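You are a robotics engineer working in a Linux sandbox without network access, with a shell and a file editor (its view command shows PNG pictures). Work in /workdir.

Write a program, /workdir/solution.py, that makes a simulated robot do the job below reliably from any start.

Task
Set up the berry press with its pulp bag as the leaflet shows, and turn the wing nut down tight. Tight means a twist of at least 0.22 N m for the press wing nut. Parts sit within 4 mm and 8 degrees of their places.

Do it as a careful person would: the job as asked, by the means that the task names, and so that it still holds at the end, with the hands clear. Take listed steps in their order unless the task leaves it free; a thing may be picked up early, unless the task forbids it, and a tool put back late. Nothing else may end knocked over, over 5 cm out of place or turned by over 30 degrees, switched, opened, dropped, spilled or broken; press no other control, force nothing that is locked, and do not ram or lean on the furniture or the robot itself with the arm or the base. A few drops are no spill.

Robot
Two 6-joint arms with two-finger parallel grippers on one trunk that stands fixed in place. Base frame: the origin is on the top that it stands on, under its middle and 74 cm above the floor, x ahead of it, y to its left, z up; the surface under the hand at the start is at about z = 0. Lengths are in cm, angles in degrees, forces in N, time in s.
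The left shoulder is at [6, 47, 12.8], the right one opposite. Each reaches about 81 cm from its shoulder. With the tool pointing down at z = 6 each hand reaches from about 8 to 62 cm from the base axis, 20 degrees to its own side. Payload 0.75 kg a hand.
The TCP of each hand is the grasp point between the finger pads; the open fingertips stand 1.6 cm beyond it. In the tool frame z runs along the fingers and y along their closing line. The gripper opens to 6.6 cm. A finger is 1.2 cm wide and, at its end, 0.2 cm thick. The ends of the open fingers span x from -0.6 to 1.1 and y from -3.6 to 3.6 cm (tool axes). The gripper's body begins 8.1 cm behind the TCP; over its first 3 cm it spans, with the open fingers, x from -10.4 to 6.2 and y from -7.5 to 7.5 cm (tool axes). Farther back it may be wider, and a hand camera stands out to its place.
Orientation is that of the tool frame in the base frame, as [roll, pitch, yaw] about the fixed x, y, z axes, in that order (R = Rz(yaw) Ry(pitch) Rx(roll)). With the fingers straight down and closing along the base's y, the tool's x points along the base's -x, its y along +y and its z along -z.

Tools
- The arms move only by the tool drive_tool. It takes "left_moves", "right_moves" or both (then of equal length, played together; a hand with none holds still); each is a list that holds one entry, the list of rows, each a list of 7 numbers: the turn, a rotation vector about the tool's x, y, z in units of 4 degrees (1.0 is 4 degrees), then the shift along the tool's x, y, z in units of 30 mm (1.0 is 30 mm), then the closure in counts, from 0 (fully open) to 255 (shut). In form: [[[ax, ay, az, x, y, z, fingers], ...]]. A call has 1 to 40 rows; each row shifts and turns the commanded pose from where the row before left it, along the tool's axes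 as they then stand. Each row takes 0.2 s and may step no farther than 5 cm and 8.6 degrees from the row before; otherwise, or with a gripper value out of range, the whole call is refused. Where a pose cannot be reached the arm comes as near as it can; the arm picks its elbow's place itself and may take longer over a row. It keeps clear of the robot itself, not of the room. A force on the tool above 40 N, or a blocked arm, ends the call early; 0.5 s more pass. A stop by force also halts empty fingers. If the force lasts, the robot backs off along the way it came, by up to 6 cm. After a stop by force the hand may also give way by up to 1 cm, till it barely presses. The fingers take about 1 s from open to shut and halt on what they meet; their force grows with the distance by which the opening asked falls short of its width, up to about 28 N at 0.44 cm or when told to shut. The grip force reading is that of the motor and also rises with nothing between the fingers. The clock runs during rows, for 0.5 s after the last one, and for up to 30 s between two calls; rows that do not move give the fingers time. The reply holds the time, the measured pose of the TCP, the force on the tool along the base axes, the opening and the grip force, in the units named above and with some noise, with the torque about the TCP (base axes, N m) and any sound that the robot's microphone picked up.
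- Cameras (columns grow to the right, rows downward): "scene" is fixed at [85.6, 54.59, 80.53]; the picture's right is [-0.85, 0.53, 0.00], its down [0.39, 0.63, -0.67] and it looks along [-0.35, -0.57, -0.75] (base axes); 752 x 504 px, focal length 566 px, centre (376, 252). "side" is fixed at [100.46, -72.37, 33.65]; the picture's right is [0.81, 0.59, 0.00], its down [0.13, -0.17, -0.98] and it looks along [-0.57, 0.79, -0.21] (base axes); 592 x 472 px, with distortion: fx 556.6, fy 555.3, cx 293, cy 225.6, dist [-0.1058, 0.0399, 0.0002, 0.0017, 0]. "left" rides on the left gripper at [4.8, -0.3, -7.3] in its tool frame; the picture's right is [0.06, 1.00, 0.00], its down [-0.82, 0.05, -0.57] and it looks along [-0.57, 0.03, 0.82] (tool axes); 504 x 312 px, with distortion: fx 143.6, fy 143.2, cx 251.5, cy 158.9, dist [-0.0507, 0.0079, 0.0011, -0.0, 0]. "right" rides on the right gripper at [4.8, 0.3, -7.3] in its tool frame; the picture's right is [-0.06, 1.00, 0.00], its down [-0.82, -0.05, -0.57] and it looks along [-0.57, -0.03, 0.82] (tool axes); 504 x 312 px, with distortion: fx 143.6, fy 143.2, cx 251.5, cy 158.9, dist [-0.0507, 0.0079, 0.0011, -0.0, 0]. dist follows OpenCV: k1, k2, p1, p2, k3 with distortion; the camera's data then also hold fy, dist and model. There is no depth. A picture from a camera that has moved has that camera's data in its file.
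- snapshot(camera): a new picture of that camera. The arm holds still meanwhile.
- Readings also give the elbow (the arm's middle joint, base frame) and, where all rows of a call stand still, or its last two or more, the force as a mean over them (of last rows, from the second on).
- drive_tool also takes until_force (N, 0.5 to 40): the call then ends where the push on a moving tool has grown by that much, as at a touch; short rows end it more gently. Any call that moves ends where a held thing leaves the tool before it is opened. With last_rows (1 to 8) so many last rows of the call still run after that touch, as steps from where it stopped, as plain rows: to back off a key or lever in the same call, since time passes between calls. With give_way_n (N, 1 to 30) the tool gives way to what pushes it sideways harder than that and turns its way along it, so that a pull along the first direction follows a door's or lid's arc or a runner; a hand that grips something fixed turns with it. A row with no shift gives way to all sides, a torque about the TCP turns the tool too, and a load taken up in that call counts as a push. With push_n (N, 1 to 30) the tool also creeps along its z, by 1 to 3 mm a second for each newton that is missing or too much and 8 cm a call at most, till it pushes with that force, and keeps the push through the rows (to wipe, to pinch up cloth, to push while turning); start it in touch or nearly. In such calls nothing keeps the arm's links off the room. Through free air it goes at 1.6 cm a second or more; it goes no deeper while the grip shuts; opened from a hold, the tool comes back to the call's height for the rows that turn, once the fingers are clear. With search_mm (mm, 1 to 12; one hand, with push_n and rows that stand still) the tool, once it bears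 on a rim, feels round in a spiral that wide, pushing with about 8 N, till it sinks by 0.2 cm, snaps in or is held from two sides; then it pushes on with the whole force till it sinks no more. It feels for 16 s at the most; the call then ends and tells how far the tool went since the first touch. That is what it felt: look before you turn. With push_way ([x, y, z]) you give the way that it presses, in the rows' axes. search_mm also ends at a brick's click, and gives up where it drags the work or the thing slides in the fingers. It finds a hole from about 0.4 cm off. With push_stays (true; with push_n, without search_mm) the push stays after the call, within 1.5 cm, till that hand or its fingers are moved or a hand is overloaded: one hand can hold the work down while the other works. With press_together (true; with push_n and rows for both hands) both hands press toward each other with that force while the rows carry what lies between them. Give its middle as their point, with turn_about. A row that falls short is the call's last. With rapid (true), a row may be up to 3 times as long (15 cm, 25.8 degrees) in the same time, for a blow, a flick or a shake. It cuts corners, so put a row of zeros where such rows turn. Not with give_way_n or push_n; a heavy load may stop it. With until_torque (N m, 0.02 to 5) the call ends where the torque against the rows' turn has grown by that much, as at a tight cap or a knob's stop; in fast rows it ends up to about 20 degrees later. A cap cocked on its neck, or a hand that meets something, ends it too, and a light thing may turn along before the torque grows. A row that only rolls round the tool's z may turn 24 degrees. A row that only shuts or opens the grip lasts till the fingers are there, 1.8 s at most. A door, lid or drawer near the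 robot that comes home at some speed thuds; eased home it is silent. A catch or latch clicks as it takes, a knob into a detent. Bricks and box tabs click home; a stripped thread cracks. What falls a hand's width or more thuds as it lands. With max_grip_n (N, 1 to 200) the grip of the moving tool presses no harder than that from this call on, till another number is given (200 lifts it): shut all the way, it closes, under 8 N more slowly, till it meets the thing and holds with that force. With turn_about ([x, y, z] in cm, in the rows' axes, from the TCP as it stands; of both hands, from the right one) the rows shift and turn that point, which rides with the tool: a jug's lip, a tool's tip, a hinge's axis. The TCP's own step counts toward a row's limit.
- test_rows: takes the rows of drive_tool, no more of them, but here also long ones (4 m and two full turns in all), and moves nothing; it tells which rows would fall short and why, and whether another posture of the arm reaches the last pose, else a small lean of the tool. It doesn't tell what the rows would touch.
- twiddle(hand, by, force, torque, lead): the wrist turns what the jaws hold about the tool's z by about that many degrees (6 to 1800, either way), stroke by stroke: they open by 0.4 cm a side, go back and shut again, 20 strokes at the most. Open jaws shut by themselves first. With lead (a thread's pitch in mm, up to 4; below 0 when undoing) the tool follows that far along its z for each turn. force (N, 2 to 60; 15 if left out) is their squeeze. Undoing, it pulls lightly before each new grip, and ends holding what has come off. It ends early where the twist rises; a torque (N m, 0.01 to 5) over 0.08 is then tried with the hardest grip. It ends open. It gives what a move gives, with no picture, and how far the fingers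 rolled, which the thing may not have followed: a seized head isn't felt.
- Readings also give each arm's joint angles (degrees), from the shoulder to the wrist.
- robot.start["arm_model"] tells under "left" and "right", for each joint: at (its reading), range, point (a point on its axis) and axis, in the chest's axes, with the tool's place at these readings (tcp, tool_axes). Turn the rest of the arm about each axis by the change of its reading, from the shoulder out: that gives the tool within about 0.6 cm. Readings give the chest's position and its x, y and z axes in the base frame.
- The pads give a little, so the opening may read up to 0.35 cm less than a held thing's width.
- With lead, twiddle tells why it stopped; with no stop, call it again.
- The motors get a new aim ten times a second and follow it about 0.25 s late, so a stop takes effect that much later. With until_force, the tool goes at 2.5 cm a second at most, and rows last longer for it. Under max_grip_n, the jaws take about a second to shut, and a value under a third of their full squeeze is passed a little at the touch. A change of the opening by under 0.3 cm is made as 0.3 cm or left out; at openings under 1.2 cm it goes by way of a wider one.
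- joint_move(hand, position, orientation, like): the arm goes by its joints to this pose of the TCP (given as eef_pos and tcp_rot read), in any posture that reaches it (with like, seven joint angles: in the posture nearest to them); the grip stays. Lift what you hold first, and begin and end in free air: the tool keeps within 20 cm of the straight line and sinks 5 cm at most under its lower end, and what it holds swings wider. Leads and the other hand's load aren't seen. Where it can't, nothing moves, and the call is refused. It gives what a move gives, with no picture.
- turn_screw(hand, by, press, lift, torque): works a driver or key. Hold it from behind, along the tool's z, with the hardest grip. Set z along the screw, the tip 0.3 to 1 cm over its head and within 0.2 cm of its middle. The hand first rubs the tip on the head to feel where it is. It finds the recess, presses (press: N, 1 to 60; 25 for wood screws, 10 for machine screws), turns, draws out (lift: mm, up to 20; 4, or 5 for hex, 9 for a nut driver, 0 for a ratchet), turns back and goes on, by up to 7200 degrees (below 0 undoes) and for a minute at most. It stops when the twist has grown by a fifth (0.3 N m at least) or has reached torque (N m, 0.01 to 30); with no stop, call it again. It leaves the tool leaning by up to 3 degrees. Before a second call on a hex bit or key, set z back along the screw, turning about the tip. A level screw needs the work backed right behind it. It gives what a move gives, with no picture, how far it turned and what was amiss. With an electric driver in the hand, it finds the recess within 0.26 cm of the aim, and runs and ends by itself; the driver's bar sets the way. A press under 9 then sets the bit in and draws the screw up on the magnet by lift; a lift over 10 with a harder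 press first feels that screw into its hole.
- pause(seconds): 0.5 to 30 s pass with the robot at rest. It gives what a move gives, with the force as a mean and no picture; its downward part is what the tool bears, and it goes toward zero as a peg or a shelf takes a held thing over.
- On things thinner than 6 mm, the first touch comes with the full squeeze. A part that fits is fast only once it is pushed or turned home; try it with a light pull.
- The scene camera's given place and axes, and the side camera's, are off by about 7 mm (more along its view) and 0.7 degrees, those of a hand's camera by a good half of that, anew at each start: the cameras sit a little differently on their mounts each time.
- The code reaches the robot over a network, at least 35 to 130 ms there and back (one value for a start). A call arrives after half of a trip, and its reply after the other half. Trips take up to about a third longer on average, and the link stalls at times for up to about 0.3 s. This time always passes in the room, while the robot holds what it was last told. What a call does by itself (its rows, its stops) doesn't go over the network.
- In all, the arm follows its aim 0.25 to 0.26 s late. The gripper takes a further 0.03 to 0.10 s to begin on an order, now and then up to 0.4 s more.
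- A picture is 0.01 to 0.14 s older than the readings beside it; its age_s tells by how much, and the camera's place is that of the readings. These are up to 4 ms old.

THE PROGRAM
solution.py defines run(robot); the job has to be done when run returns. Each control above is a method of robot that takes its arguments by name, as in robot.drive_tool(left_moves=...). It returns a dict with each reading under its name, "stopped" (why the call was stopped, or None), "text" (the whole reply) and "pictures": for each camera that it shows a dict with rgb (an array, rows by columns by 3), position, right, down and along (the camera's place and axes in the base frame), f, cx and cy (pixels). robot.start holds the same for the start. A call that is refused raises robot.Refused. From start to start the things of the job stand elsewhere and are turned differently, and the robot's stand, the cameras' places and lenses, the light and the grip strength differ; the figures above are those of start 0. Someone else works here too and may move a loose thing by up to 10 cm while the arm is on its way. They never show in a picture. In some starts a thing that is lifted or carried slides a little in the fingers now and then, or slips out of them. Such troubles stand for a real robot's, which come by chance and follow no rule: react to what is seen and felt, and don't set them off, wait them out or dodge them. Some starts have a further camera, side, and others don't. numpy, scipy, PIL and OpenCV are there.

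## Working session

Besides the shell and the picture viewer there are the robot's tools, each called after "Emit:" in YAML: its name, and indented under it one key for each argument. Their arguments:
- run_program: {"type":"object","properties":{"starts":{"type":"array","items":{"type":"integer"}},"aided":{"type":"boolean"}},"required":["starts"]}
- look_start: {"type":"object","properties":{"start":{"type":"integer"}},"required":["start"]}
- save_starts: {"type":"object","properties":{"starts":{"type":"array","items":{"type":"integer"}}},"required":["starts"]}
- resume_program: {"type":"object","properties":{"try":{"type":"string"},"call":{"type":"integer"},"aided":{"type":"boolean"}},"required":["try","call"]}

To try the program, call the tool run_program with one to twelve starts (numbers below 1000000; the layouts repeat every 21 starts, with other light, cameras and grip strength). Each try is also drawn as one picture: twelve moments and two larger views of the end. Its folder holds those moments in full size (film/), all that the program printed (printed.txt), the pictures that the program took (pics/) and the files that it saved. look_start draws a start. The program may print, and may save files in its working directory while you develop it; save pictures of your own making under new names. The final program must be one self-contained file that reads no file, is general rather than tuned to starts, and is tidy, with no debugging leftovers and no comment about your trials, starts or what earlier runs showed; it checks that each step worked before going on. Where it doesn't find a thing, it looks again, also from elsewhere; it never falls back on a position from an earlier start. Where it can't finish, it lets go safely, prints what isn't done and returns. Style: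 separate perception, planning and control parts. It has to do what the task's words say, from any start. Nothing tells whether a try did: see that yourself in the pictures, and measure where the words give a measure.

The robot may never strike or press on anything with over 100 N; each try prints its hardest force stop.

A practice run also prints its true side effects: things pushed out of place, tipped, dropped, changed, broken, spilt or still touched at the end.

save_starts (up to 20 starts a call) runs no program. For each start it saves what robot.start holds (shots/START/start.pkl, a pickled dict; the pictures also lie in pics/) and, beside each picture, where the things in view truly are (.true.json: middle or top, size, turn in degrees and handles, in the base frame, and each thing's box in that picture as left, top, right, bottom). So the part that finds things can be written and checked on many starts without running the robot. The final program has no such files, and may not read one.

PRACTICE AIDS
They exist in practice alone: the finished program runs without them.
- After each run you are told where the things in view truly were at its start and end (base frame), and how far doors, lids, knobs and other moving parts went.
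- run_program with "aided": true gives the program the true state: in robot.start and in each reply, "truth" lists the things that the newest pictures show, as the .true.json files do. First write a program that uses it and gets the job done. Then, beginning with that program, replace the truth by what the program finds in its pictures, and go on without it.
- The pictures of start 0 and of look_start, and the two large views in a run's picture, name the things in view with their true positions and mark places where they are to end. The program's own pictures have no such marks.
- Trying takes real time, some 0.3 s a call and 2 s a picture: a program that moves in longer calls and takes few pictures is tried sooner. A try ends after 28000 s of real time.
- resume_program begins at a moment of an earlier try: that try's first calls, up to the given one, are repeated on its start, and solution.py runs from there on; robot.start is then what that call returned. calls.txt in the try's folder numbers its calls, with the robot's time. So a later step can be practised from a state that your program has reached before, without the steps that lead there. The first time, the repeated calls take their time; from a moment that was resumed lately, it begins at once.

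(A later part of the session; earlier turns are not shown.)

```bash
cd /workdir && cat src/b2_search.py src/b3_world.py
```

```text
# =============================================================================
# Perception: finding things that may be anywhere on the table
# =============================================================================

CELL = 0.5
TABLE_GRID = np.stack(np.meshgrid(np.arange(-10, 95, CELL), np.arange(-65, 65, CELL), [0.0], indexing="ij"), -1)[:, :, 0]


def from_above(view, image, height):
    """An image of the view, laid out on the table's grid at some height."""
    pixels = view.pixels(TABLE_GRID + height * UP)
    return look_up(image, pixels) * view.inside(pixels).astype(np.float32)


def unexplained(view, bodies):
    """An image that is 0 where these bodies are and 1 elsewhere."""
    mask = np.ones(view.rgb.shape[:2], np.uint8)
    for body in bodies:
        points = apply(body.T, body.mesh.points)
        ahead = (points - view.T[:3, 3]) @ view.T[:3, 2] > 0.5
        pixels = np.clip(view.pixels(points), -9999, 9999).round().astype(np.int32)
        for face in body.mesh.faces[ahead[body.mesh.faces].all(1)]:
            cv2.fillConvexPoly(mask, pixels[face], 0)
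    return mask.astype(np.float32)


def guess_board(view):
    """The board's pose: a rectangle with its own colour inside the edge and wood outside."""
    mat, wood = (from_above(view, likeness(view.tints, stuff, 1.3), BOARD_TOP) for stuff in (MAT, PINE))
    offsets = np.stack(np.meshgrid(*[np.arange(-46, 46.1, CELL)] * 2, indexing="ij"), -1)
    guesses = []
    for yaw in range(0, 180, 2):
        beyond = (np.abs(offsets @ rot("z", yaw)[:2, :2]) - BOARD.mesh.half[:2] + 0.5).max(-1)
        kernel = (-np.sign(beyond) * (np.abs(beyond) < 2)).astype(np.float32)
        score = cv2.filter2D(mat - wood, -1, kernel, borderType=cv2.BORDER_CONSTANT)
        guesses.append((score.max(), *TABLE_GRID.reshape(-1, 3)[score.argmax(), :2], BOARD_TOP, yaw))
    return flat_pose(*max(guesses)[1:])


def guess_leaflet(view, board):
    """The pose of the leaflet, which faces away from the robot: paper inside its face's edges and none outside."""
    paper = cv2.GaussianBlur(likeness(view.tints, PAPER) * np.exp(np.minimum(view.tints[..., 0], 0))
                             - likeness(view.tints, MAT), (0, 0), 2)
    corners = LEAFLET.mesh.points[[0, 4, 7, 3]]
    sides = np.roll(corners, -1, 0) - corners
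    edge = (corners + np.linspace(0.04, 0.96, 10)[:, None, None] * sides).reshape(-1, 3)
    inwards = np.tile(unit(np.roll(sides, -1, 0)), (10, 1))
    spots = apply(board, [(x, y, 0) for x in range(-16, 17) for y in range(-5, 32)])
    guesses = []
    for yaw in yaw_of(board) + np.arange(-30, 31, 3):
        inner, outer = (view.pixels(spots[:, None] + (edge + way * inwards) @ rot("z", yaw).T) for way in (1.3, -1.3))
        score = ((look_up(paper, inner) - look_up(paper, outer)) * view.inside(outer)).sum(1)
        guesses.append((score.max(), *spots[score.argmax()], yaw))
    return flat_pose(*max(guesses)[1:])


def past_edge(board, points):
    """How far points lie outside the board (negative on it), and the way out."""
    local = apply(inv(board), points)[..., :2]
    beyond = np.abs(local) - BOARD.mesh.half[:2]
    return beyond.max(-1), (np.sign(local) * (beyond == beyond.max(-1, keepdims=True))) @ board[:3, :2].T


def guess_table(view, board):
    """The cells of the grid that are on the table top and not far from the board."""
    beyond = past_edge(board, TABLE_GRID)[0]
    top = (cv2.blur(from_above(view, likeness(view.tints, TABLE, 2), 0), (3, 3)) > 0.5) | (beyond < 1)
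    labels = cv2.connectedComponents(cv2.morphologyEx(top.astype(np.uint8), cv2.MORPH_OPEN, np.ones((5, 5))))[1]
    hull = cv2.convexHull(np.argwhere(labels.T == labels.flat[beyond.argmin()]).astype(np.int32))
    beside = apply(inv(board), TABLE_GRID)[..., 1] > -BOARD.mesh.half[1]
    return ((cv2.fillConvexPoly(np.zeros(top.shape, np.uint8), hull, 1) > 0) | beside) & (beyond < 22)


def at_rest(mesh, T, board):
    """The pose in which a thing comes to lie: on the board, on the table or tipped over the board's edge."""
    centre = apply(T, mesh.centre)
    beyond, way_out = past_edge(board, centre)
    if mesh is BASE.mesh:
        return shifted(T, (BOARD_TOP * (beyond < 0) - T[2, 3]) * UP)
    poses = []
    for tip in range(0, 31, 2) if 0 < beyond < mesh.radius else [0]:
        tipped = pose(centre, exp_rot(np.radians(tip) * np.cross(UP, way_out))) @ shifted(T, -centre)
        points = apply(tipped, np.vstack([mesh.points, mesh.skin]))
        poses.append(shifted(tipped, (BOARD_TOP * (past_edge(board, points)[0] < 0) - points[:, 2]).max() * UP))
    return min(poses, key=lambda T: apply(T, mesh.centre)[2])


def peaks(score, apart, count):
    """The table cells with the highest scores, some way apart."""
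    score, found = score.copy(), []
    while len(found) < count and score.max() > 0.03:
        found.append(TABLE_GRID.reshape(-1, 3)[score.argmax()])
        score[np.linalg.norm(TABLE_GRID - found[-1], axis=-1) < apart] = 0
    return found


def template(view, mesh, T):
    """Pixels on a mesh with their shares of it, and pixels just outside it."""
    points = apply(T, mesh.skin)
    shares = (unit(view.T[:3, 3] - points) * (mesh.normals[mesh.skin_faces] @ T[:3, :3].T)).sum(1)
    hull = cv2.convexHull(view.pixels(apply(T, mesh.points)).astype(np.float32))[:, 0]
    sides = np.roll(hull, -1, 0) - hull
    total = np.r_[0, np.cumsum(np.linalg.norm(sides, axis=1))]
    marks = (np.arange(48) + 0.5) / 48 * total[-1]
    k = np.searchsorted(total, marks) - 1
    around = hull[k] + (marks - total[k])[:, None] * unit(sides[k])
    return view.pixels(points[shares > 0]), shares[shares > 0], around + unit(sides[k])[:, ::-1] * [2.5, -2.5]


def guess_poses(view, kind, others, board, table, count):
    """The likeliest poses of a part by colour: its own inside its outline, and not around it."""
    mesh, free = kind.mesh, unexplained(view, others)
    colour = np.max([likeness(view.tints, stuff) for stuff in set(mesh.stuff) - {STEEL}], 0)
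    layers = cv2.merge([colour * (1 - 0.8 * likeness(view.tints, TABLE)) * free, free])
    height = BOARD_TOP + np.median(mesh.skin[:, 2])
    plan, size = from_above(view, layers[..., 0], height) * table, np.sort(mesh.half)[:2].mean() / CELL
    plan = cv2.GaussianBlur(plan, (0, 0), 0.7 * size) - 0.7 * cv2.GaussianBlur(plan, (0, 0), 2 * size)
    steps = np.linspace(-1, 1, 13) * (0.5 + 0.45 * mesh.radius)
    shifts = np.array([(x, y, 0) for x in steps for y in steps])
    guesses = []
    for spot in peaks(plan, 0.6 * mesh.radius, 2 * count):
        for rest in (SAME,) + kind.tumbles:
            tries = []
            for yaw in range(0, (kind.period or 1) if rest is SAME else 360, 12):
                axes = rot("z", yaw + yaw_of(board)) @ rest[:3, :3]
                T = at_rest(mesh, pose(spot - axes @ mesh.centre, axes), board)
                inside, shares, around = template(view, mesh, T)
                middle = apply(T, mesh.centre)
                slide = (view.pixels(middle + shifts) - view.pixels(middle))[:, None]
                on, off = shares @ look_up(layers, inside + slide) / shares.sum(), look_up(layers, around + slide).mean(1)
                score = on[:, 0] / (0.4 + 0.6 * on[:, 1]) - 0.7 * off[:, 0]
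                tries.append((score.max(), shifted(T, shifts[score.argmax()])))
            scores = np.array([score for score, _ in tries])
            guesses += itertools.compress(tries, (scores >= np.roll(scores, 1)) & (scores >= np.roll(scores, -1)))
    chosen = []
    for score, T in sorted(guesses, key=lambda guess: -guess[0]):
        if score > 0.1 and len(chosen) < count and all(np.greater(gap_between(T, C), (1.2, 20)).any() for C in chosen):
            chosen.append(T)
    return chosen


# =============================================================================
# Perception: what is believed about the arms, the cameras and the things
# =============================================================================

COARSE, MEDIUM, FINE = (8, 5, 3, 2, 1.2, 0.8), (4, 2.5, 1.4, 0.8), (2, 1.3, 0.8)
SEEN = 0.4


class Hand:
    """Where an arm truly is: its joint readings, with learned errors of its joints, tool and camera."""

    DRIFT = spread(0.07, 0.15)

    def __init__(self, side, start, belief):
        self.side, self.belief = side, belief
        self.linkage = Linkage(np.round(np.add(start["chest position"], start["arm_model"][side]["point"][1]), 1))
        self.errors = [belief.add(SAME, spread(0.04, 0.08 + 0.9 * np.eye(3)[axis])) for axis in (2, 1, 1, 0, 1)]
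        self.errors.append(belief.add(SAME, spread(0.25, (0.8, 0.8, 2.0))))
        self.drift = belief.add(SAME, self.DRIFT)
        self.read = self.read_pose(start)
        self.mount = belief.add(inv(self.read) @ camera_pose(start["pictures"][side]), spread(0.33, 0.4))
        self.take(start)

    def read_pose(self, reply):
        axes = Rotation.from_euler("xyz", reply[self.side + "_tcp_rot"], degrees=True).as_matrix()
        return pose(reply[self.side + "_eef_pos"], axes)

    def take(self, reply):
        travel = np.dot(gap_between(self.read, self.read_pose(reply)), (1, 0.3))
        self.belief.fade(self.drift, self.DRIFT, np.exp(-(travel + min(3 * travel, 1)) / 15))
        self.read, self.width = self.read_pose(reply), reply[self.side + "_gripper_width"]
        self.twist = -np.dot(reply[self.side + "_moment"], self.read[:3, 2])
        self.q, self.angles = self.linkage.inverse(self.read), list(reply[self.side + "_joint angles"])

    def chain(self, q=None):
        links = self.linkage.links(self.q if q is None else q)
        return [link for pair in zip(links, self.errors) for link in pair] + [self.drift]

    def tool(self, q=None):
        return pose_of(self.chain(q))

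    def joints_for(self, T):
        """The joint readings at which the tool truly is at T."""
        q = self.linkage.inverse(T)
        for _ in range(3):
            q = self.linkage.inverse(T @ inv(self.tool(q)) @ self.linkage.forward(q))
        return q

    def bodies(self, trace_fingers=False):
        chain = self.chain()
        bodies = [Body(mesh, [pose_of(chain[:links])], False)
                  for mesh, links in ((UPPER_ARM, 4), (FOREARM, 6), (WRISTS[self.side], 8), (PALM, len(chain)))]
        for side, (wedge, knuckle) in FINGERS.items():
            finger = chain + [pose((0, side * self.width / 2, 0))]
            bodies += [Body(wedge, finger, trace_fingers, self), Body(knuckle, finger, False)]
        return bodies


class Thing:
    """A thing of the job. Its place is in the base frame, or in the tool's frame while a hand holds it."""

    def __init__(self, kind, belief):
        self.kind, self.mesh = kind, kind.mesh
        self.place = belief.add(SAME, spread())
        self.holder, self.known = None, False

    def chain(self):
        return (self.holder.chain() if self.holder else []) + [self.place]

    @property
    def T(self):
        return pose_of(self.chain())


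def matches_of(outlines, least=14):
    """For each owner that shows enough of itself: the share of its edges that the pictures bear out."""
    support = {}
    for outline in outlines:
        support.setdefault(outline.body.owner, []).extend(outline.support())
    return {owner: np.mean(values) for owner, values in support.items() if len(values) >= least}


class World:
    def __init__(self, robot):
        self.robot, self.belief = robot, Belief()
        self.hands = {side: Hand(side, robot.start, self.belief) for side in ("left", "right")}
        self.stands = {name: self.belief.add(camera_pose(picture), spread(0.9, 0.8))
                       for name, picture in robot.start["pictures"].items() if name not in self.hands}
        self.things = [Thing(kind, self.belief) for kind in
                       (BOARD, BASE, LEAFLET, BAG, GRATE, DRUM, NUT, RING, PLATE, PLATE, BLOCK, BLOCK, YOKE)]
        self.board, self.base, self.leaflet = self.things[:3]
        self.balance, self.table = {}, None

    def all(self, kind):
        return [thing for thing in self.things if thing.kind is kind]

    def take(self, reply):
        for hand in self.hands.values():
            hand.take(reply)

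    def view(self, camera):
        """A new picture, its colours set against the board's."""
        hand = self.hands.get(camera)
        picture = self.robot.snapshot(camera=camera)["pictures"][camera]
        view = View(picture, hand.chain() + [hand.mount] if hand else [self.stands[camera]])
        points = TABLE_GRID[::4, ::4].reshape(-1, 3) + BOARD_TOP * UP
        if self.board.known:
            points = points[past_edge(self.board.T, points)[0] < -1.5]
            points = points[~hidden(view.T[:3, 3], points, self.bodies(()))]
        else:
            points = points[(np.abs(points[:, :2] - (45, 0)) < (15, 30)).all(1)]
        tint = view.commonest_tint(points)
        if tint is not None:
            self.balance.setdefault(camera, []).append(tint)
        tints = self.balance.get(camera, [np.array([np.percentile(view.tints[..., 0], 80), 0, 0])])
        view.tints -= np.r_[tints[-1][0], np.median(tints, 0)[1:]].astype(np.float32)
        return view

    def bodies(self, traced):
        """Everything known as bodies, of which those of the given things and hands are traced."""
        bodies = [Body(thing.mesh, thing.chain(), thing in traced, thing) for thing in self.things if thing.known]
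        return bodies + [body for hand in self.hands.values() for body in hand.bodies(hand in traced)]

    def match(self, views, traced, blurs):
        return matches_of(fit(self.belief, views, self.bodies(traced), blurs))

    def update(self, views, blurs=FINE, traced=None):
        """Learn from pictures, leaving out things that aren't where they should be. Returns the matches."""
        traced = self.things if traced is None else traced
        before = self.belief.saved()
        matches = self.match(views, traced, blurs)
        doubted = [owner for owner, match in matches.items() if match < SEEN - 0.1]
        if doubted:
            self.belief.restore(before)
            matches.update(self.match(views, [owner for owner in traced if owner not in doubted], blurs))
        return matches

    def look(self, *cameras, blurs=FINE):
        return self.update([self.view(camera) for camera in cameras], blurs)

    def put(self, thing, T, covariance, holder=None):
        thing.holder, thing.known = holder, True
        self.belief.reset(thing.place, T, covariance)

    def held_by(self, hand):
        return next((thing for thing in self.things if thing.holder is hand), None)

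    def lose(self, hand):
        """Whatever a hand held has to be searched for; its place tells where it was last."""
        thing = self.held_by(hand)
        if thing:
            self.put(thing, thing.T, spread())
            thing.known = False

    def jostle(self):
        """Allow for the press and the parts on it having been pushed a little."""
        self.belief.loosen(self.base.place, spread((0.15, 0.15, 0), (0, 0, 0.3)))
        for thing in self.things:
            if thing.holder is self.base:
                self.belief.loosen(thing.place, spread((0.06, 0.06, 0.01), (0.1, 0.1, 1.0 * bool(thing.kind.period))))

    def put_on_table(self, thing, T, shift, yaw):
        on_edge = -1 < past_edge(self.board.T, apply(T, thing.mesh.centre))[0] < thing.mesh.radius
        height, tilt = (0.3, 6.0) if on_edge or tilt_of(T) > 45 else (0.02, 0.2)
        self.put(thing, T, spread((shift, shift, height), (tilt, tilt, yaw if thing.kind.period or tilt > 1 else 0)))

    def choose(self, owner, views, setups, blurs):
        """Fit a thing or a hand after each of some setups of the belief, and keep the one that matches best."""
        before, results = self.belief.saved(), []
        for setup in setups:
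            handicap = setup() or 0
            results.append((self.match(views, [owner], blurs).get(owner, 0) - handicap, self.belief.saved()))
            self.belief.restore(before)
        match, state = max(results, key=lambda result: result[0], default=(0, before))
        self.belief.restore(state if match >= SEEN else before)
        return match

    def find_fingers(self, hand, view):
        """Learn how a hand's camera sits on its mount from where it shows the fingers."""
        def slide(right, down):
            hand.mount.T = hand.mount.T @ pose((right, down, 0))

        slides = itertools.product((-0.3, 0.3), (-0.6, -0.2, 0.2, 0.6))
        return self.choose(hand, [view], [partial(slide, *way) for way in slides], COARSE)

    def find_in_hand(self, thing, views, holds=()):
        """Find how a held part sits in the fingers: as before, as in one of some holds, or slid and swivelled."""
        def assume(T):
            self.put(thing, T, spread(0.25, 5), thing.holder)
            return min(np.dot(gap_between(last, T), (0.06, 0.002)), 0.08)

        last = thing.place.T
        self.belief.loosen(thing.place, spread(0.2, 4))
        for slides, swivels in (((0, -0.55, 0.55), (0, -16, 16)), ((0, -1.2, 1.2), range(-90, 91, 30))):
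            slid = [pose(PINCH + (x, 0, z), rot("y", swivel)) @ shifted(last, -PINCH)
                    for x, z, swivel in itertools.product(slides, slides, swivels)]
            if self.choose(thing, views, [partial(assume, T) for T in (*holds, *slid)], MEDIUM) >= SEEN:
                break
        self.update(views, MEDIUM)

    def find_board(self, view):
        """Find the board, and the leaflet that hides a good part of it."""
        before, board = self.belief.saved(), guess_board(view)
        self.put(self.board, board, spread((2, 2, 0), (0, 0, 2)))
        self.put(self.leaflet, guess_leaflet(view, board), spread((2, 2, 0), (0, 0, 4)))
        if self.match([view], [self.board], COARSE).get(self.board, 0) < SEEN - 0.1:
            self.belief.restore(before)
            self.board.known = self.leaflet.known = False
        self.table = guess_table(view, self.board.T)
        return self.board.known

    def confirm(self, thing, views):
        """Whether a part that a hand is about to take is still where it was believed to be."""
        before = thing.T
        if thing.holder:
            self.belief.loosen(thing.place, spread(0.15, 2))
            return self.update(views, MEDIUM).get(thing, 0) > SEEN / 2
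        self.put_on_table(thing, before, 0.4, 4)
        if self.update(views, COARSE).get(thing, 0) < SEEN:
            self.find(thing, views)
        return thing.known and np.less(gap_between(before, thing.T), (1.2, 12)).all()

    def find(self, thing, view):
        """Search a whole picture for a thing that lies on the table."""
        thing.holder, thing.known = None, False
        others = [body for body in self.bodies(()) if body.owner is not self.board]
        if thing is self.leaflet:
            guesses = [guess_leaflet(view, self.board.T)]
        else:
            guesses = guess_poses(view, thing.kind, others, self.board.T, self.table, 6)
        setups = [lambda T=T: self.put_on_table(thing, T, 0.2 * thing.mesh.radius, 12) for T in guesses]
        self.last = self.choose(thing, [view], setups, MEDIUM)
        thing.known = self.last >= SEEN
        return thing.known
```

```bash
cd /workdir && cat src/c0_planning.py
```

```text
# =============================================================================
# Planning: clearance and routes
# =============================================================================

BACK_OFF = 4.5
UNSAFE = 0.4
HAND_BOX = Mesh(box(-3, 6.2, -6.5, 6.5, -9.5, 1.6, BLACK))


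@lru_cache(None)
def cloud(mesh, spacing):
    """Points all over a mesh, its corners first."""
    points = [mesh.points]
    for corners in mesh.points[mesh.faces]:
        n = int(2 * np.linalg.norm(corners - np.roll(corners, 1, 0), axis=1).max() / spacing) + 1
        points.append(np.array([(i, j, n - i - j) for i in range(n + 1) for j in range(n + 1 - i)]) @ corners / n)
    points = np.vstack(points)
    return points[np.unique(np.round(points / spacing), axis=0, return_index=True)[1]]


@lru_cache(None)
def hand_cloud(width):
    """Points on the hand in the tool's axes, and how far each may stray: the farther from the pinch, the more."""
    points = [cloud(PALM, 1.4), cloud(LENS, 1.0)]
    for side, (wedge, knuckle) in FINGERS.items():
        finger = np.vstack([cloud(PAD, 0.3) * (1, side, 1), cloud(wedge, 0.55), cloud(knuckle, 0.9)])
        points.append(finger + (0, side * (width / 2 + 0.05), 0))
    points = np.vstack(points)
    return points, 0.15 + 0.03 * (1.6 - points[:, 2])


def backed_off(T, distance=BACK_OFF):
    return T @ pose((0, 0, -distance))


class Room:
    """What is in the way of one arm just now."""

    def __init__(self, world, hand, without=None):
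        self.hand, self.board = hand, world.board.T
        self.obstacles = [(thing.mesh, inv(thing.T), 0.7 * (thing is world.leaflet)) for thing in world.things
                          if thing.known and thing.holder is not hand and thing not in (without, world.board)]
        for other in world.hands.values():
            if other is not hand:
                self.obstacles += [(body.mesh, inv(body.T), 1.5) for body in other.bodies()[:4]]
                self.obstacles.append((HAND_BOX, inv(other.tool()), 1.0))
        self.load = [apply(thing.place.T, cloud(thing.mesh, 0.9)) for thing in world.things
                     if thing.holder is hand and thing is not without]

    def gaps(self, points):
        """The distance of each point from the nearest thing."""
        return np.min([mesh.distance(apply(T, points)) - margin for mesh, T, margin in self.obstacles], 0)

    def probe(self, T, width):
        """For points on the arm and its load: their distance from things and from the table, and how far they stray."""
        hand, strays = hand_cloud(round(width, 1))
        links = self.hand.linkage.links(self.hand.linkage.inverse(T))
        arm = [apply(reduce(np.matmul, links[:count]), cloud(mesh, 1.6))
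               for mesh, count in ((FOREARM, 3), (WRISTS[self.hand.side], 4))]
        points = np.vstack([apply(T, np.vstack([hand] + self.load))] + arm)
        strays = np.r_[strays, np.full(sum(map(len, self.load)), 0.3), np.full(sum(map(len, arm)), 0.9)]
        return self.gaps(points), points[:, 2] - BOARD_TOP * (past_edge(self.board, points)[0] < strays), strays

    def clearance(self, T, width):
        """The room to spare in cm with the tool at T."""
        gaps, heights, strays = self.probe(T, width)
        return (np.minimum(gaps, heights) - strays).min()

    def safety(self, T, width):
        """The room with the tool at T, in units of how far the arm strays. Being near the table does no harm."""
        gaps, heights, strays = self.probe(T, width)
        return (gaps / strays).min() if (heights > 2.5 * strays - 0.3).all() else 0.0

    def route(self, start, end, width):
        """Joint angles to pass through on a clear way between two postures, or None."""
        linkage = self.hand.linkage
        ends = [linkage.forward(q) for q in (start, end)]
        tight = [self.clearance(self.hand.tool(q), width) for q in (start, end)]

        @lru_cache(None)
        def spare(q):
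            """The room at a posture; near a cramped end, as little as there is counts as plenty."""
            room, T = self.clearance(self.hand.tool(q), width), linkage.forward(q)
            excused = any(room > least - 0.15 + 0.1 * gap_between(T, E)[0] for least, E in zip(tight, ends))
            return np.inf if excused else room

        def clear_of(T, back, height):
            T = backed_off(T, back)
            return linkage.inverse(shifted(T, max(height - T[2, 3], 0) * UP))

        exits = [[clear_of(T, back, height) for T, back in zip(ends, backs)]
                 for backs in ((0, 0), (4, 0), (0, 4), (4, 4)) for height in (9, 15, 21, 26, 31)]
        detours = [[]] + exits + [[first, ready_posture(self.hand), last] for first, last in exits]
        offsets = np.random.default_rng(0).normal((0, -12, 0, 0, 0, 0), 15, (3 * len(exits), 6))
        detours += [[first, (first + last) / 2 + offset, last] for (first, last), offset in zip(3 * exits, offsets)]
        for margin, vias in itertools.product((1.5, 0.6, 0.0), detours):
            stops = [start] + [q for q in vias if linkage.allows(q)] + [end]
            probes = [tuple(q) for a, b in zip(stops, stops[1:]) for q in joint_line(a, b, 1.2)]
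            if all(spare(q) > margin for first in (3, 1, 2, 0) for q in probes[first::4]):
                return stops
        return None


def joint_line(a, b, step, eased=False):
    """Postures from a (left out) to b, between which the hand moves by about `step` cm."""
    shares = np.linspace(0, 1, int(np.linalg.norm((b - a) * (1, 1, 0.7, 0.4, 0.4, 0.35)) / step) + 2 + 2 * eased)[1:]
    return a + np.outer(0.5 - 0.5 * np.cos(np.pi * shares) if eased else shares, b - a)


def ready_posture(hand):
    """High over the hand's own end of the board, clear of the other arm and looking down on the parts."""
    side = np.sign(hand.linkage.shoulder[1])
    return hand.linkage.inverse(pose((42, 33 * side, 27), lean_axes(-35 * side, 15)))


# =============================================================================
# Planning: grips, and where to take a part up and put it down
# =============================================================================

# tool: the tool's pose in the part's axes. width: what the fingers close on.
Grip = namedtuple("Grip", "tool width cost")
# twin: a turn of the part's axes that leaves its look unchanged. opening, skew: how the fingers come at it.
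# target: where it goes, in the axes of the support. sequel: the transfer of a hand that takes it over there.
Transfer = namedtuple("Transfer", "cost thing hand grip twin opening skew support target sequel", defaults=[None])


def is_astride(mesh, tool, opening):
    """Whether the open fingers get to a pose in a part's axes without touching the part."""
    points = hand_cloud(round(opening, 1))[0]
    return all(mesh.distance(apply(backed_off(tool, back), points)).min() > 0.1 for back in (0, 1.5))


def skewed(tool, skew):
    """A grip turned about its pinch, to reach a far part. The closing fingers then turn the part into line."""
    return swung(tool, apply(tool, PINCH), skew)


def pinches(mesh, point, across, width, cost=0.0, depth=0.0):
    """Grips from all round a point. The fingers close along a heading (None: along z) and reach on by `depth`."""
    grips = []
    for side, lean in itertools.product((-90, 90), range(-180, 180, 9)):
        if across is None:
            axes, extra = rot("y", 90) @ lean_axes(side, lean), 0.0
        else:
            axes, extra = lean_axes(across + side, lean), 0.15 * (lean < 0) + min(abs(lean) / 130, 0.5) ** 2
        grips.append(Grip(pose(point, axes) @ pose(depth * UP - PINCH), width, cost + extra))
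    return [grip for grip in grips if is_astride(mesh, grip.tool, width + 0.4)]


def wall_pinches(point, lean, cost):
    """Grips on the bag's wall, leaning away from its middle so that the hand keeps clear of the spindle."""
    return [Grip(pose(point, lean_axes(180, lean) @ rot("z", roll)) @ pose(-PINCH), 4.25, cost) for roll in (-90, 90)]


@lru_cache(None)
def grips_of(kind):
    """The grips that a part offers. The dear ones are for when it lies badly."""
    if kind is BAG:
        return wall_pinches((3.15, 0, 1.95), 25, 0.0) + wall_pinches((3.35, 0, 2.5), 29, 4.0)
    sites = {
        GRATE: [((0, 0, 1.6), 90, 2.4), ((4.4, 0, 0.27), None, 0.55, 4)],
        DRUM: [((5.76, 0, 6.1), 0, 1.0, 0, 0.7)],
        PLATE: [((x, 2.6, z), 90, 1.6, 0.1 * abs(x)) for x, z in ((-2, 2), (-0.6, 2.2), (0.6, 2.2), (2, 2))]
               + [((x, 2.55, 0.4), 90, 5.05, 5) for x in (-1.2, 1.2)]
               + [((x, y, 0.49), None, 1.0, 4) for x, y in ((-2.2, 0.9), (0, 4.3), (2.2, 0.9))],
        BLOCK: [((0, y, 1.65), 0, 1.78, 0.06 * y * y) for y in (1, 2, 3)]
               + [((x, 3, 0.99), None, 2.0, 4) for x in (-0.4, 0.4)],
        YOKE: [((0, 0, 2.25), across, 2.56, 0.6) for across in range(0, 180, 30)]
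              + [((x, 0, 1.0), 90, 3.58, x) for x in (0, 2.6)] + [((2.3, y, 0.94), None, 0.7, 4) for y in (-1, 1)],
        RING: [((0, 0, 0.9), 90, 3.16)],
        NUT: [((0, 0, 1.1), 90, 2.56), ((2.3, 0, 1.5), 90, 0.76, 1.5)]
             + [((0, y, 0.99), None, 2.0, 4) for y in (-0.7, 0.7)],
    }
    return [grip for site in sites[kind] for grip in pinches(kind.mesh, *site)]


def alike(kind, T):
    """The poses in which a part looks the same as at T."""
    return [T @ turn("z", yaw) for yaw in range(0, 360, kind.period or 12)]


def poise(kind):
    """How a part is held over its seat. The bag is tipped towards the hand to leave the inner finger room."""
    return pose((0, 0, 0.7), rot("y", 9)) if kind is BAG else SAME


def rise_from(world, kind, T):
    """How far a part at T has to go straight up to be free."""
    x, y, z = apply(inv(world.base.T), T[:3, 3])
    if np.hypot(x, y) < (5 if kind is DRUM else 1.5) and kind not in (PLATE, BLOCK):
        return max(ROD_TOP - z, 0) + 1.5
    return 4.5 if z > PAN_FLOOR else 3.5


def standing(mesh, spot, axes):
    """The pose with these axes in which a mesh has its middle over a spot and its lowest point level with it."""
    return pose(spot - np.r_[(axes @ mesh.centre)[:2], (mesh.points @ axes[2]).min()], axes)


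def free_spots(room, mesh, count=13):
    """Points on the board, well apart, with room for a part."""
    cells = TABLE_GRID[::3, ::3].reshape(-1, 3) + BOARD_TOP * UP
    cells = cells[(past_edge(room.board, cells)[0] < -mesh.half.max() - 1) & (cells[:, 0] > room.board[0, 3] - 12)]
    gaps, spots = np.minimum(room.gaps(cells + UP), room.gaps(cells + 3 * UP)), []
    while len(spots) < count and gaps.max() > mesh.half.max() + 1.5:
        spots.append(cells[gaps.argmax()])
        gaps[np.linalg.norm(cells - spots[-1], axis=1) < 9] = 0
    return spots


@lru_cache(None)
def hand_tree(width):
    return cKDTree(hand_cloud(width)[0])


def crowding(T, width, other_width):
    """A cost for a second hand at T in the first one's axes; infinite where the two could touch."""
    (_, strays), (points, other_strays) = hand_cloud(round(width, 1)), hand_cloud(round(other_width, 1))
    if T[2, 2] > 0.35:
        return np.inf
    gaps, nearest = hand_tree(round(width, 1)).query(apply(T, points), distance_upper_bound=5)
    safety = (gaps / (other_strays + strays[nearest % len(strays)])).min()
    return 3 * max(1 - safety / 5, 0) ** 2 if safety > 1.7 else np.inf


def meeting(world, grips):
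    """Where over the press two hands, given by their rooms, best hold a part at once: (cost, its pose)."""
    across = sum(np.sign(room.hand.linkage.shoulder[1]) * grip.tool[:3, 2] for room, grip in grips.items())
    level = rot("x", np.degrees(np.arcsin(unit(across)[2]))) @ rot("z", -90 - heading(across))
    attitudes = [rot("z", yaw) @ rot("x", tip) @ rot("y", roll) @ level
                 for yaw in (-20, 0, 20) for tip in (-20, 0, 20) for roll in range(0, 360, 15)]
    poses = np.array([pose((world.base.T[0, 3] + ahead, 0, height), axes)
                      for ahead, height in ((0, 26), (6, 23), (6, 29), (12, 20)) for axes in attitudes])
    costs = sum(room.hand.linkage.strain(room.hand.linkage.inverse(backed_off(poses @ grip.tool, back))) / 2
                for room, grip in grips.items() for back in (0, BACK_OFF))
    for k in np.argsort(costs)[:6]:
        if costs[k] < np.inf and all(room.safety(backed_off(poses[k] @ grip.tool, back), grip.width) > 2
                                     for room, grip in grips.items() for back in (0, BACK_OFF)):
            return costs[k], poses[k]
    return np.inf, None


class TransferPlanner:
    """Finds a part's cheapest way to a seat: straight there, by a place on the board, or from hand to hand.

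    A table holds what each hand and grip costs at each place. It starts with the joints' strain alone, and
    the room for the hand is worked out only for entries that lie on the best way so far.
    """

    REGRASP, DEAD_END = 1.5, 50.0
    SKEWS = (0, -15, 15, -30, 30, -45, 45, -58, 58)

    def __init__(self, world, thing, seats, whim=0.0):
        kind = thing.kind
        skews = self.SKEWS if kind.period and thing.holder is None and tilt_of(thing.T) < 25 else (0,)
        rooms = {hand: Room(world, hand, thing) for hand in world.hands.values()}
        self.world, self.thing, self.held = world, thing, thing.holder in rooms
        self.seats, self.openings = len(seats), {}
        self.rows = [(room, grip) for room in rooms.values() for grip in grips_of(kind)]
        spots, yaws = free_spots(self.rows[0][0], kind.mesh), range(0, kind.period or 1, 20)
        places = [thing.T] + [world.base.T @ seat for seat in seats]
        for axes in (SAME[:3, :3], thing.T[:3, :3])[:1 + self.held]:
            places += [standing(kind.mesh, spot, rot("z", yaw) @ axes) for spot in spots for yaw in yaws]
        self.rises = np.array([rise_from(world, kind, T) for T in places])
        self.poses = np.repeat([alike(kind, T) for T in places], len(skews), 1)
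        self.poses[1:1 + self.seats] = self.poses[1:1 + self.seats] @ poise(kind)
        self.skews = np.resize(skews, self.poses.shape[1])
        tolls = np.where(self.skews, np.inf, 0.0) + [[0.4 * tilt_of(T)] for T in places]
        tolls[0] = np.where(self.skews, 0.8 + np.abs(self.skews) / 15, 0.0)
        if self.held:
            self.rows.append((rooms[thing.holder], Grip(inv(thing.place.T), thing.holder.width, 0.0)))
        self.costs = np.array([self.strains(*row, tolls) for row in self.rows])
        self.costs += whim * np.random.default_rng(round(100 * whim)).random(self.costs.shape)
        if self.held:
            self.costs[:, 0] = np.inf
            self.costs[-1, 0, 0], self.openings[len(self.rows) - 1, 0, 0] = 0.0, None

    def strains(self, room, grip, tolls):
        approaches = {skew: skewed(grip.tool, skew) for skew in set(self.skews)}
        tools, linkage = self.poses @ [approaches[skew] for skew in self.skews], room.hand.linkage
        possible = (tools[..., 2, 2] < -0.25) & (tolls < np.inf)
        costs, tools = np.full(possible.shape, np.inf), tools[possible]
        raised = tools.copy()
        raised[:, 2, 3] += self.rises[np.nonzero(possible)[0]]
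        costs[possible] = linkage.strain(linkage.inverse(np.array([tools, raised, backed_off(tools)]))).max(0)
        return costs + tolls + grip.cost / 2

    def examine(self, row, place, twin):
        """Add to an entry what the lack of room costs there, at the best opening of the fingers."""
        (room, grip), skew = self.rows[row], self.skews[twin]
        T, best = self.poses[place, twin] @ skewed(grip.tool, skew), (np.inf, None)
        safety = np.inf if not skew or is_astride(self.thing.mesh, skewed(grip.tool, skew), WIDEST) else 0.0
        lifts = [(shifted(T, share * self.rises[place] * UP), grip.width) for share in (0.5, 1)]
        for gap in (WIDEST,) if skew else (0.3, 0.55, 0.9):
            opening = min(grip.width + 2 * gap, WIDEST)
            for probe in [(backed_off(T, share * BACK_OFF), opening) for share in (0, 0.3, 1)] + lifts:
                safety = min(safety, room.safety(*probe)) if safety >= UNSAFE else 0.0
            cost, lifts = 2 * max(1 - safety / 5, 0) ** 2 + 2 * max(0.9 - gap, 0) ** 2, []
            if safety < UNSAFE or cost > best[0]:
                break
            best = cost, opening
        self.costs[row, place, twin] += best[0]
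        self.openings[row, place, twin] = best[1]

    def destination(self, entry):
        support = self.world.base if entry[1] <= self.seats else self.world.board
        return support, inv(support.T) @ self.poses[entry[1:]]

    def transfer(self, cost, entry, *destination):
        (room, grip), twin = self.rows[entry[0]], inv(self.thing.T) @ self.poses[entry[1:]]
        return Transfer(cost, self.thing, room.hand, grip, twin, self.openings[entry], self.skews[entry[2]], *destination)

    def solve(self, direct=True):
        """The first leg of the cheapest way and that way's cost, or None. A held part may go to a dead end."""
        costs, goals = self.costs.min(2), slice(1, 1 + self.seats)
        while True:
            firsts = costs[:, :1] + costs
            seconds = costs + costs[:, goals].min(1, keepdims=True, initial=np.inf) + self.REGRASP
            onward = seconds.min(0, initial=self.DEAD_END if self.held else np.inf)
            onward[0], onward[goals] = np.inf, 0.0 if direct else np.inf
            totals = firsts.min(0) + onward
            place = totals.argmin()
            if totals[place] == np.inf:
                return None
            first, second = firsts[:, place].argmin(), seconds[:, place].argmin()
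            way = [(first, 0), (first, place)]
            if 0 < onward[place] < self.DEAD_END:
                way += [(second, place), (second, 1 + costs[second, goals].argmin())]
            way = [(*entry, self.costs[entry].argmin()) for entry in way]
            doubtful = [entry for entry in way if entry not in self.openings]
            if not doubtful:
                return self.transfer(totals[place], way[0], *self.destination(way[1]))
            entry = min(doubtful, key=lambda entry: entry[1] or self.seats + 0.5)
            self.examine(*entry)
            costs[entry[:2]] = self.costs[entry[:2]].min()

    def cheapest(self, tolls):
        """For each row that has one, the cheapest examined entry and its cost with a toll for each place."""
        for row, costs in enumerate(self.costs):
            while (costs + tolls[:, None]).min() < np.inf:
                entry = row, *np.unravel_index((costs + tolls[:, None]).argmin(), costs.shape)
                if entry in self.openings:
                    yield self.costs[entry] + tolls[entry[1]], entry
                    break
                self.examine(*entry)

    def solve_in_air(self):
        """The cheapest way on which one hand passes the part to the other, or None."""
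        places, pairs, best = np.arange(len(self.poses)), [], None
        gives = self.cheapest(np.where(places, np.inf, 0.0))
        takes = self.cheapest(np.where(places, 3 * self.REGRASP * (places > self.seats), np.inf))
        twins = alike(self.thing.kind, SAME)[::1 if self.thing.kind.period else 5]
        for (first, give), (second, take), twin in itertools.product(gives, takes, twins):
            (giver, given), (taker, taken) = self.rows[give[0]], self.rows[take[0]]
            if giver is not taker:
                cramp = crowding(inv(given.tool) @ twin @ taken.tool, given.width + 0.8, taken.width + 1.6)
                pairs.append((first + second + cramp + 3 * self.REGRASP, give, take, twin))
        for cost, give, take, twin in sorted(pairs, key=lambda pair: pair[0])[:150]:
            if cost >= (best.cost if best else np.inf):
                break
            (giver, given), (taker, taken) = self.rows[give[0]], self.rows[take[0]]
            strain, T = meeting(self.world, {giver: given, taker: taken._replace(tool=twin @ taken.tool)})
            if cost + strain < (best.cost if best else np.inf):
                sequel = Transfer(cost, self.thing, taker.hand, taken, twin, taken.width + 1.6, 0, *self.destination(take))
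                best = self.transfer(cost + strain, give, self.world.base, inv(self.world.base.T) @ T, sequel)
        return best


def way_in(room, mesh, T):
    """The pose close to T, shifted and turned on the level, in which a part has most room."""
    points = cloud(mesh, 0.4)
    points = points[room.gaps(apply(T, points)) < 0.45]
    if not len(points):
        return T
    draws = np.vstack([np.zeros(6), np.random.default_rng(0).normal(0, (1, 1, 0, 0, 0, 1), (250, 6))])
    poses = [moved(T, draw * (0.15, 0.15, 0, 0, 0, 0.04)) for draw in draws]
    gaps = room.gaps(np.vstack([apply(P, points) for P in poses])).reshape(len(poses), -1)
    return poses[np.argmin((np.maximum(0.15 - gaps.min(1), 0) / 0.04) ** 2 + (draws ** 2).sum(1))]


class Fork:
    """The open fingers astride the nut's hub, as nearly upright as the arm reaches; rolling the hand turns the nut."""

    OPENING, HEIGHT, MIDDLE, BACK = 4.6, 1.6, np.array([0.2, 0.0, 0.9]), 3.8
    FIRST_ROLL, LAST_ROLL, SLACK = -80, 160, 60

    def __init__(self, world):
        self.nut = world.all(NUT)[0]
        options = []
        for self.hand, self.lean in itertools.product(world.hands.values(), range(0, 41, 2)):
            strain = self.hand.linkage.strain(self.hand.joints_for(self.tool(0, self.BACK)))
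            options.append((strain + (self.lean / 22) ** 2, self.hand, self.lean))
        _, self.hand, self.lean = min(options, key=lambda option: option[0])

    def towards(self):
        return heading(self.nut.T[:3, 3] - self.hand.linkage.shoulder)

    def tool(self, roll, back=0.0):
        axes = lean_axes(self.towards(), self.lean) @ rot("z", roll)
        return backed_off(pose(self.nut.T[:3, 3] + self.HEIGHT * UP, axes) @ pose(-self.MIDDLE), back)

    def entry(self):
        """The earliest roll at which the fingers pass between the wings."""
        return (self.towards() - yaw_of(self.nut.T) - self.FIRST_ROLL) % 180 + self.FIRST_ROLL
```

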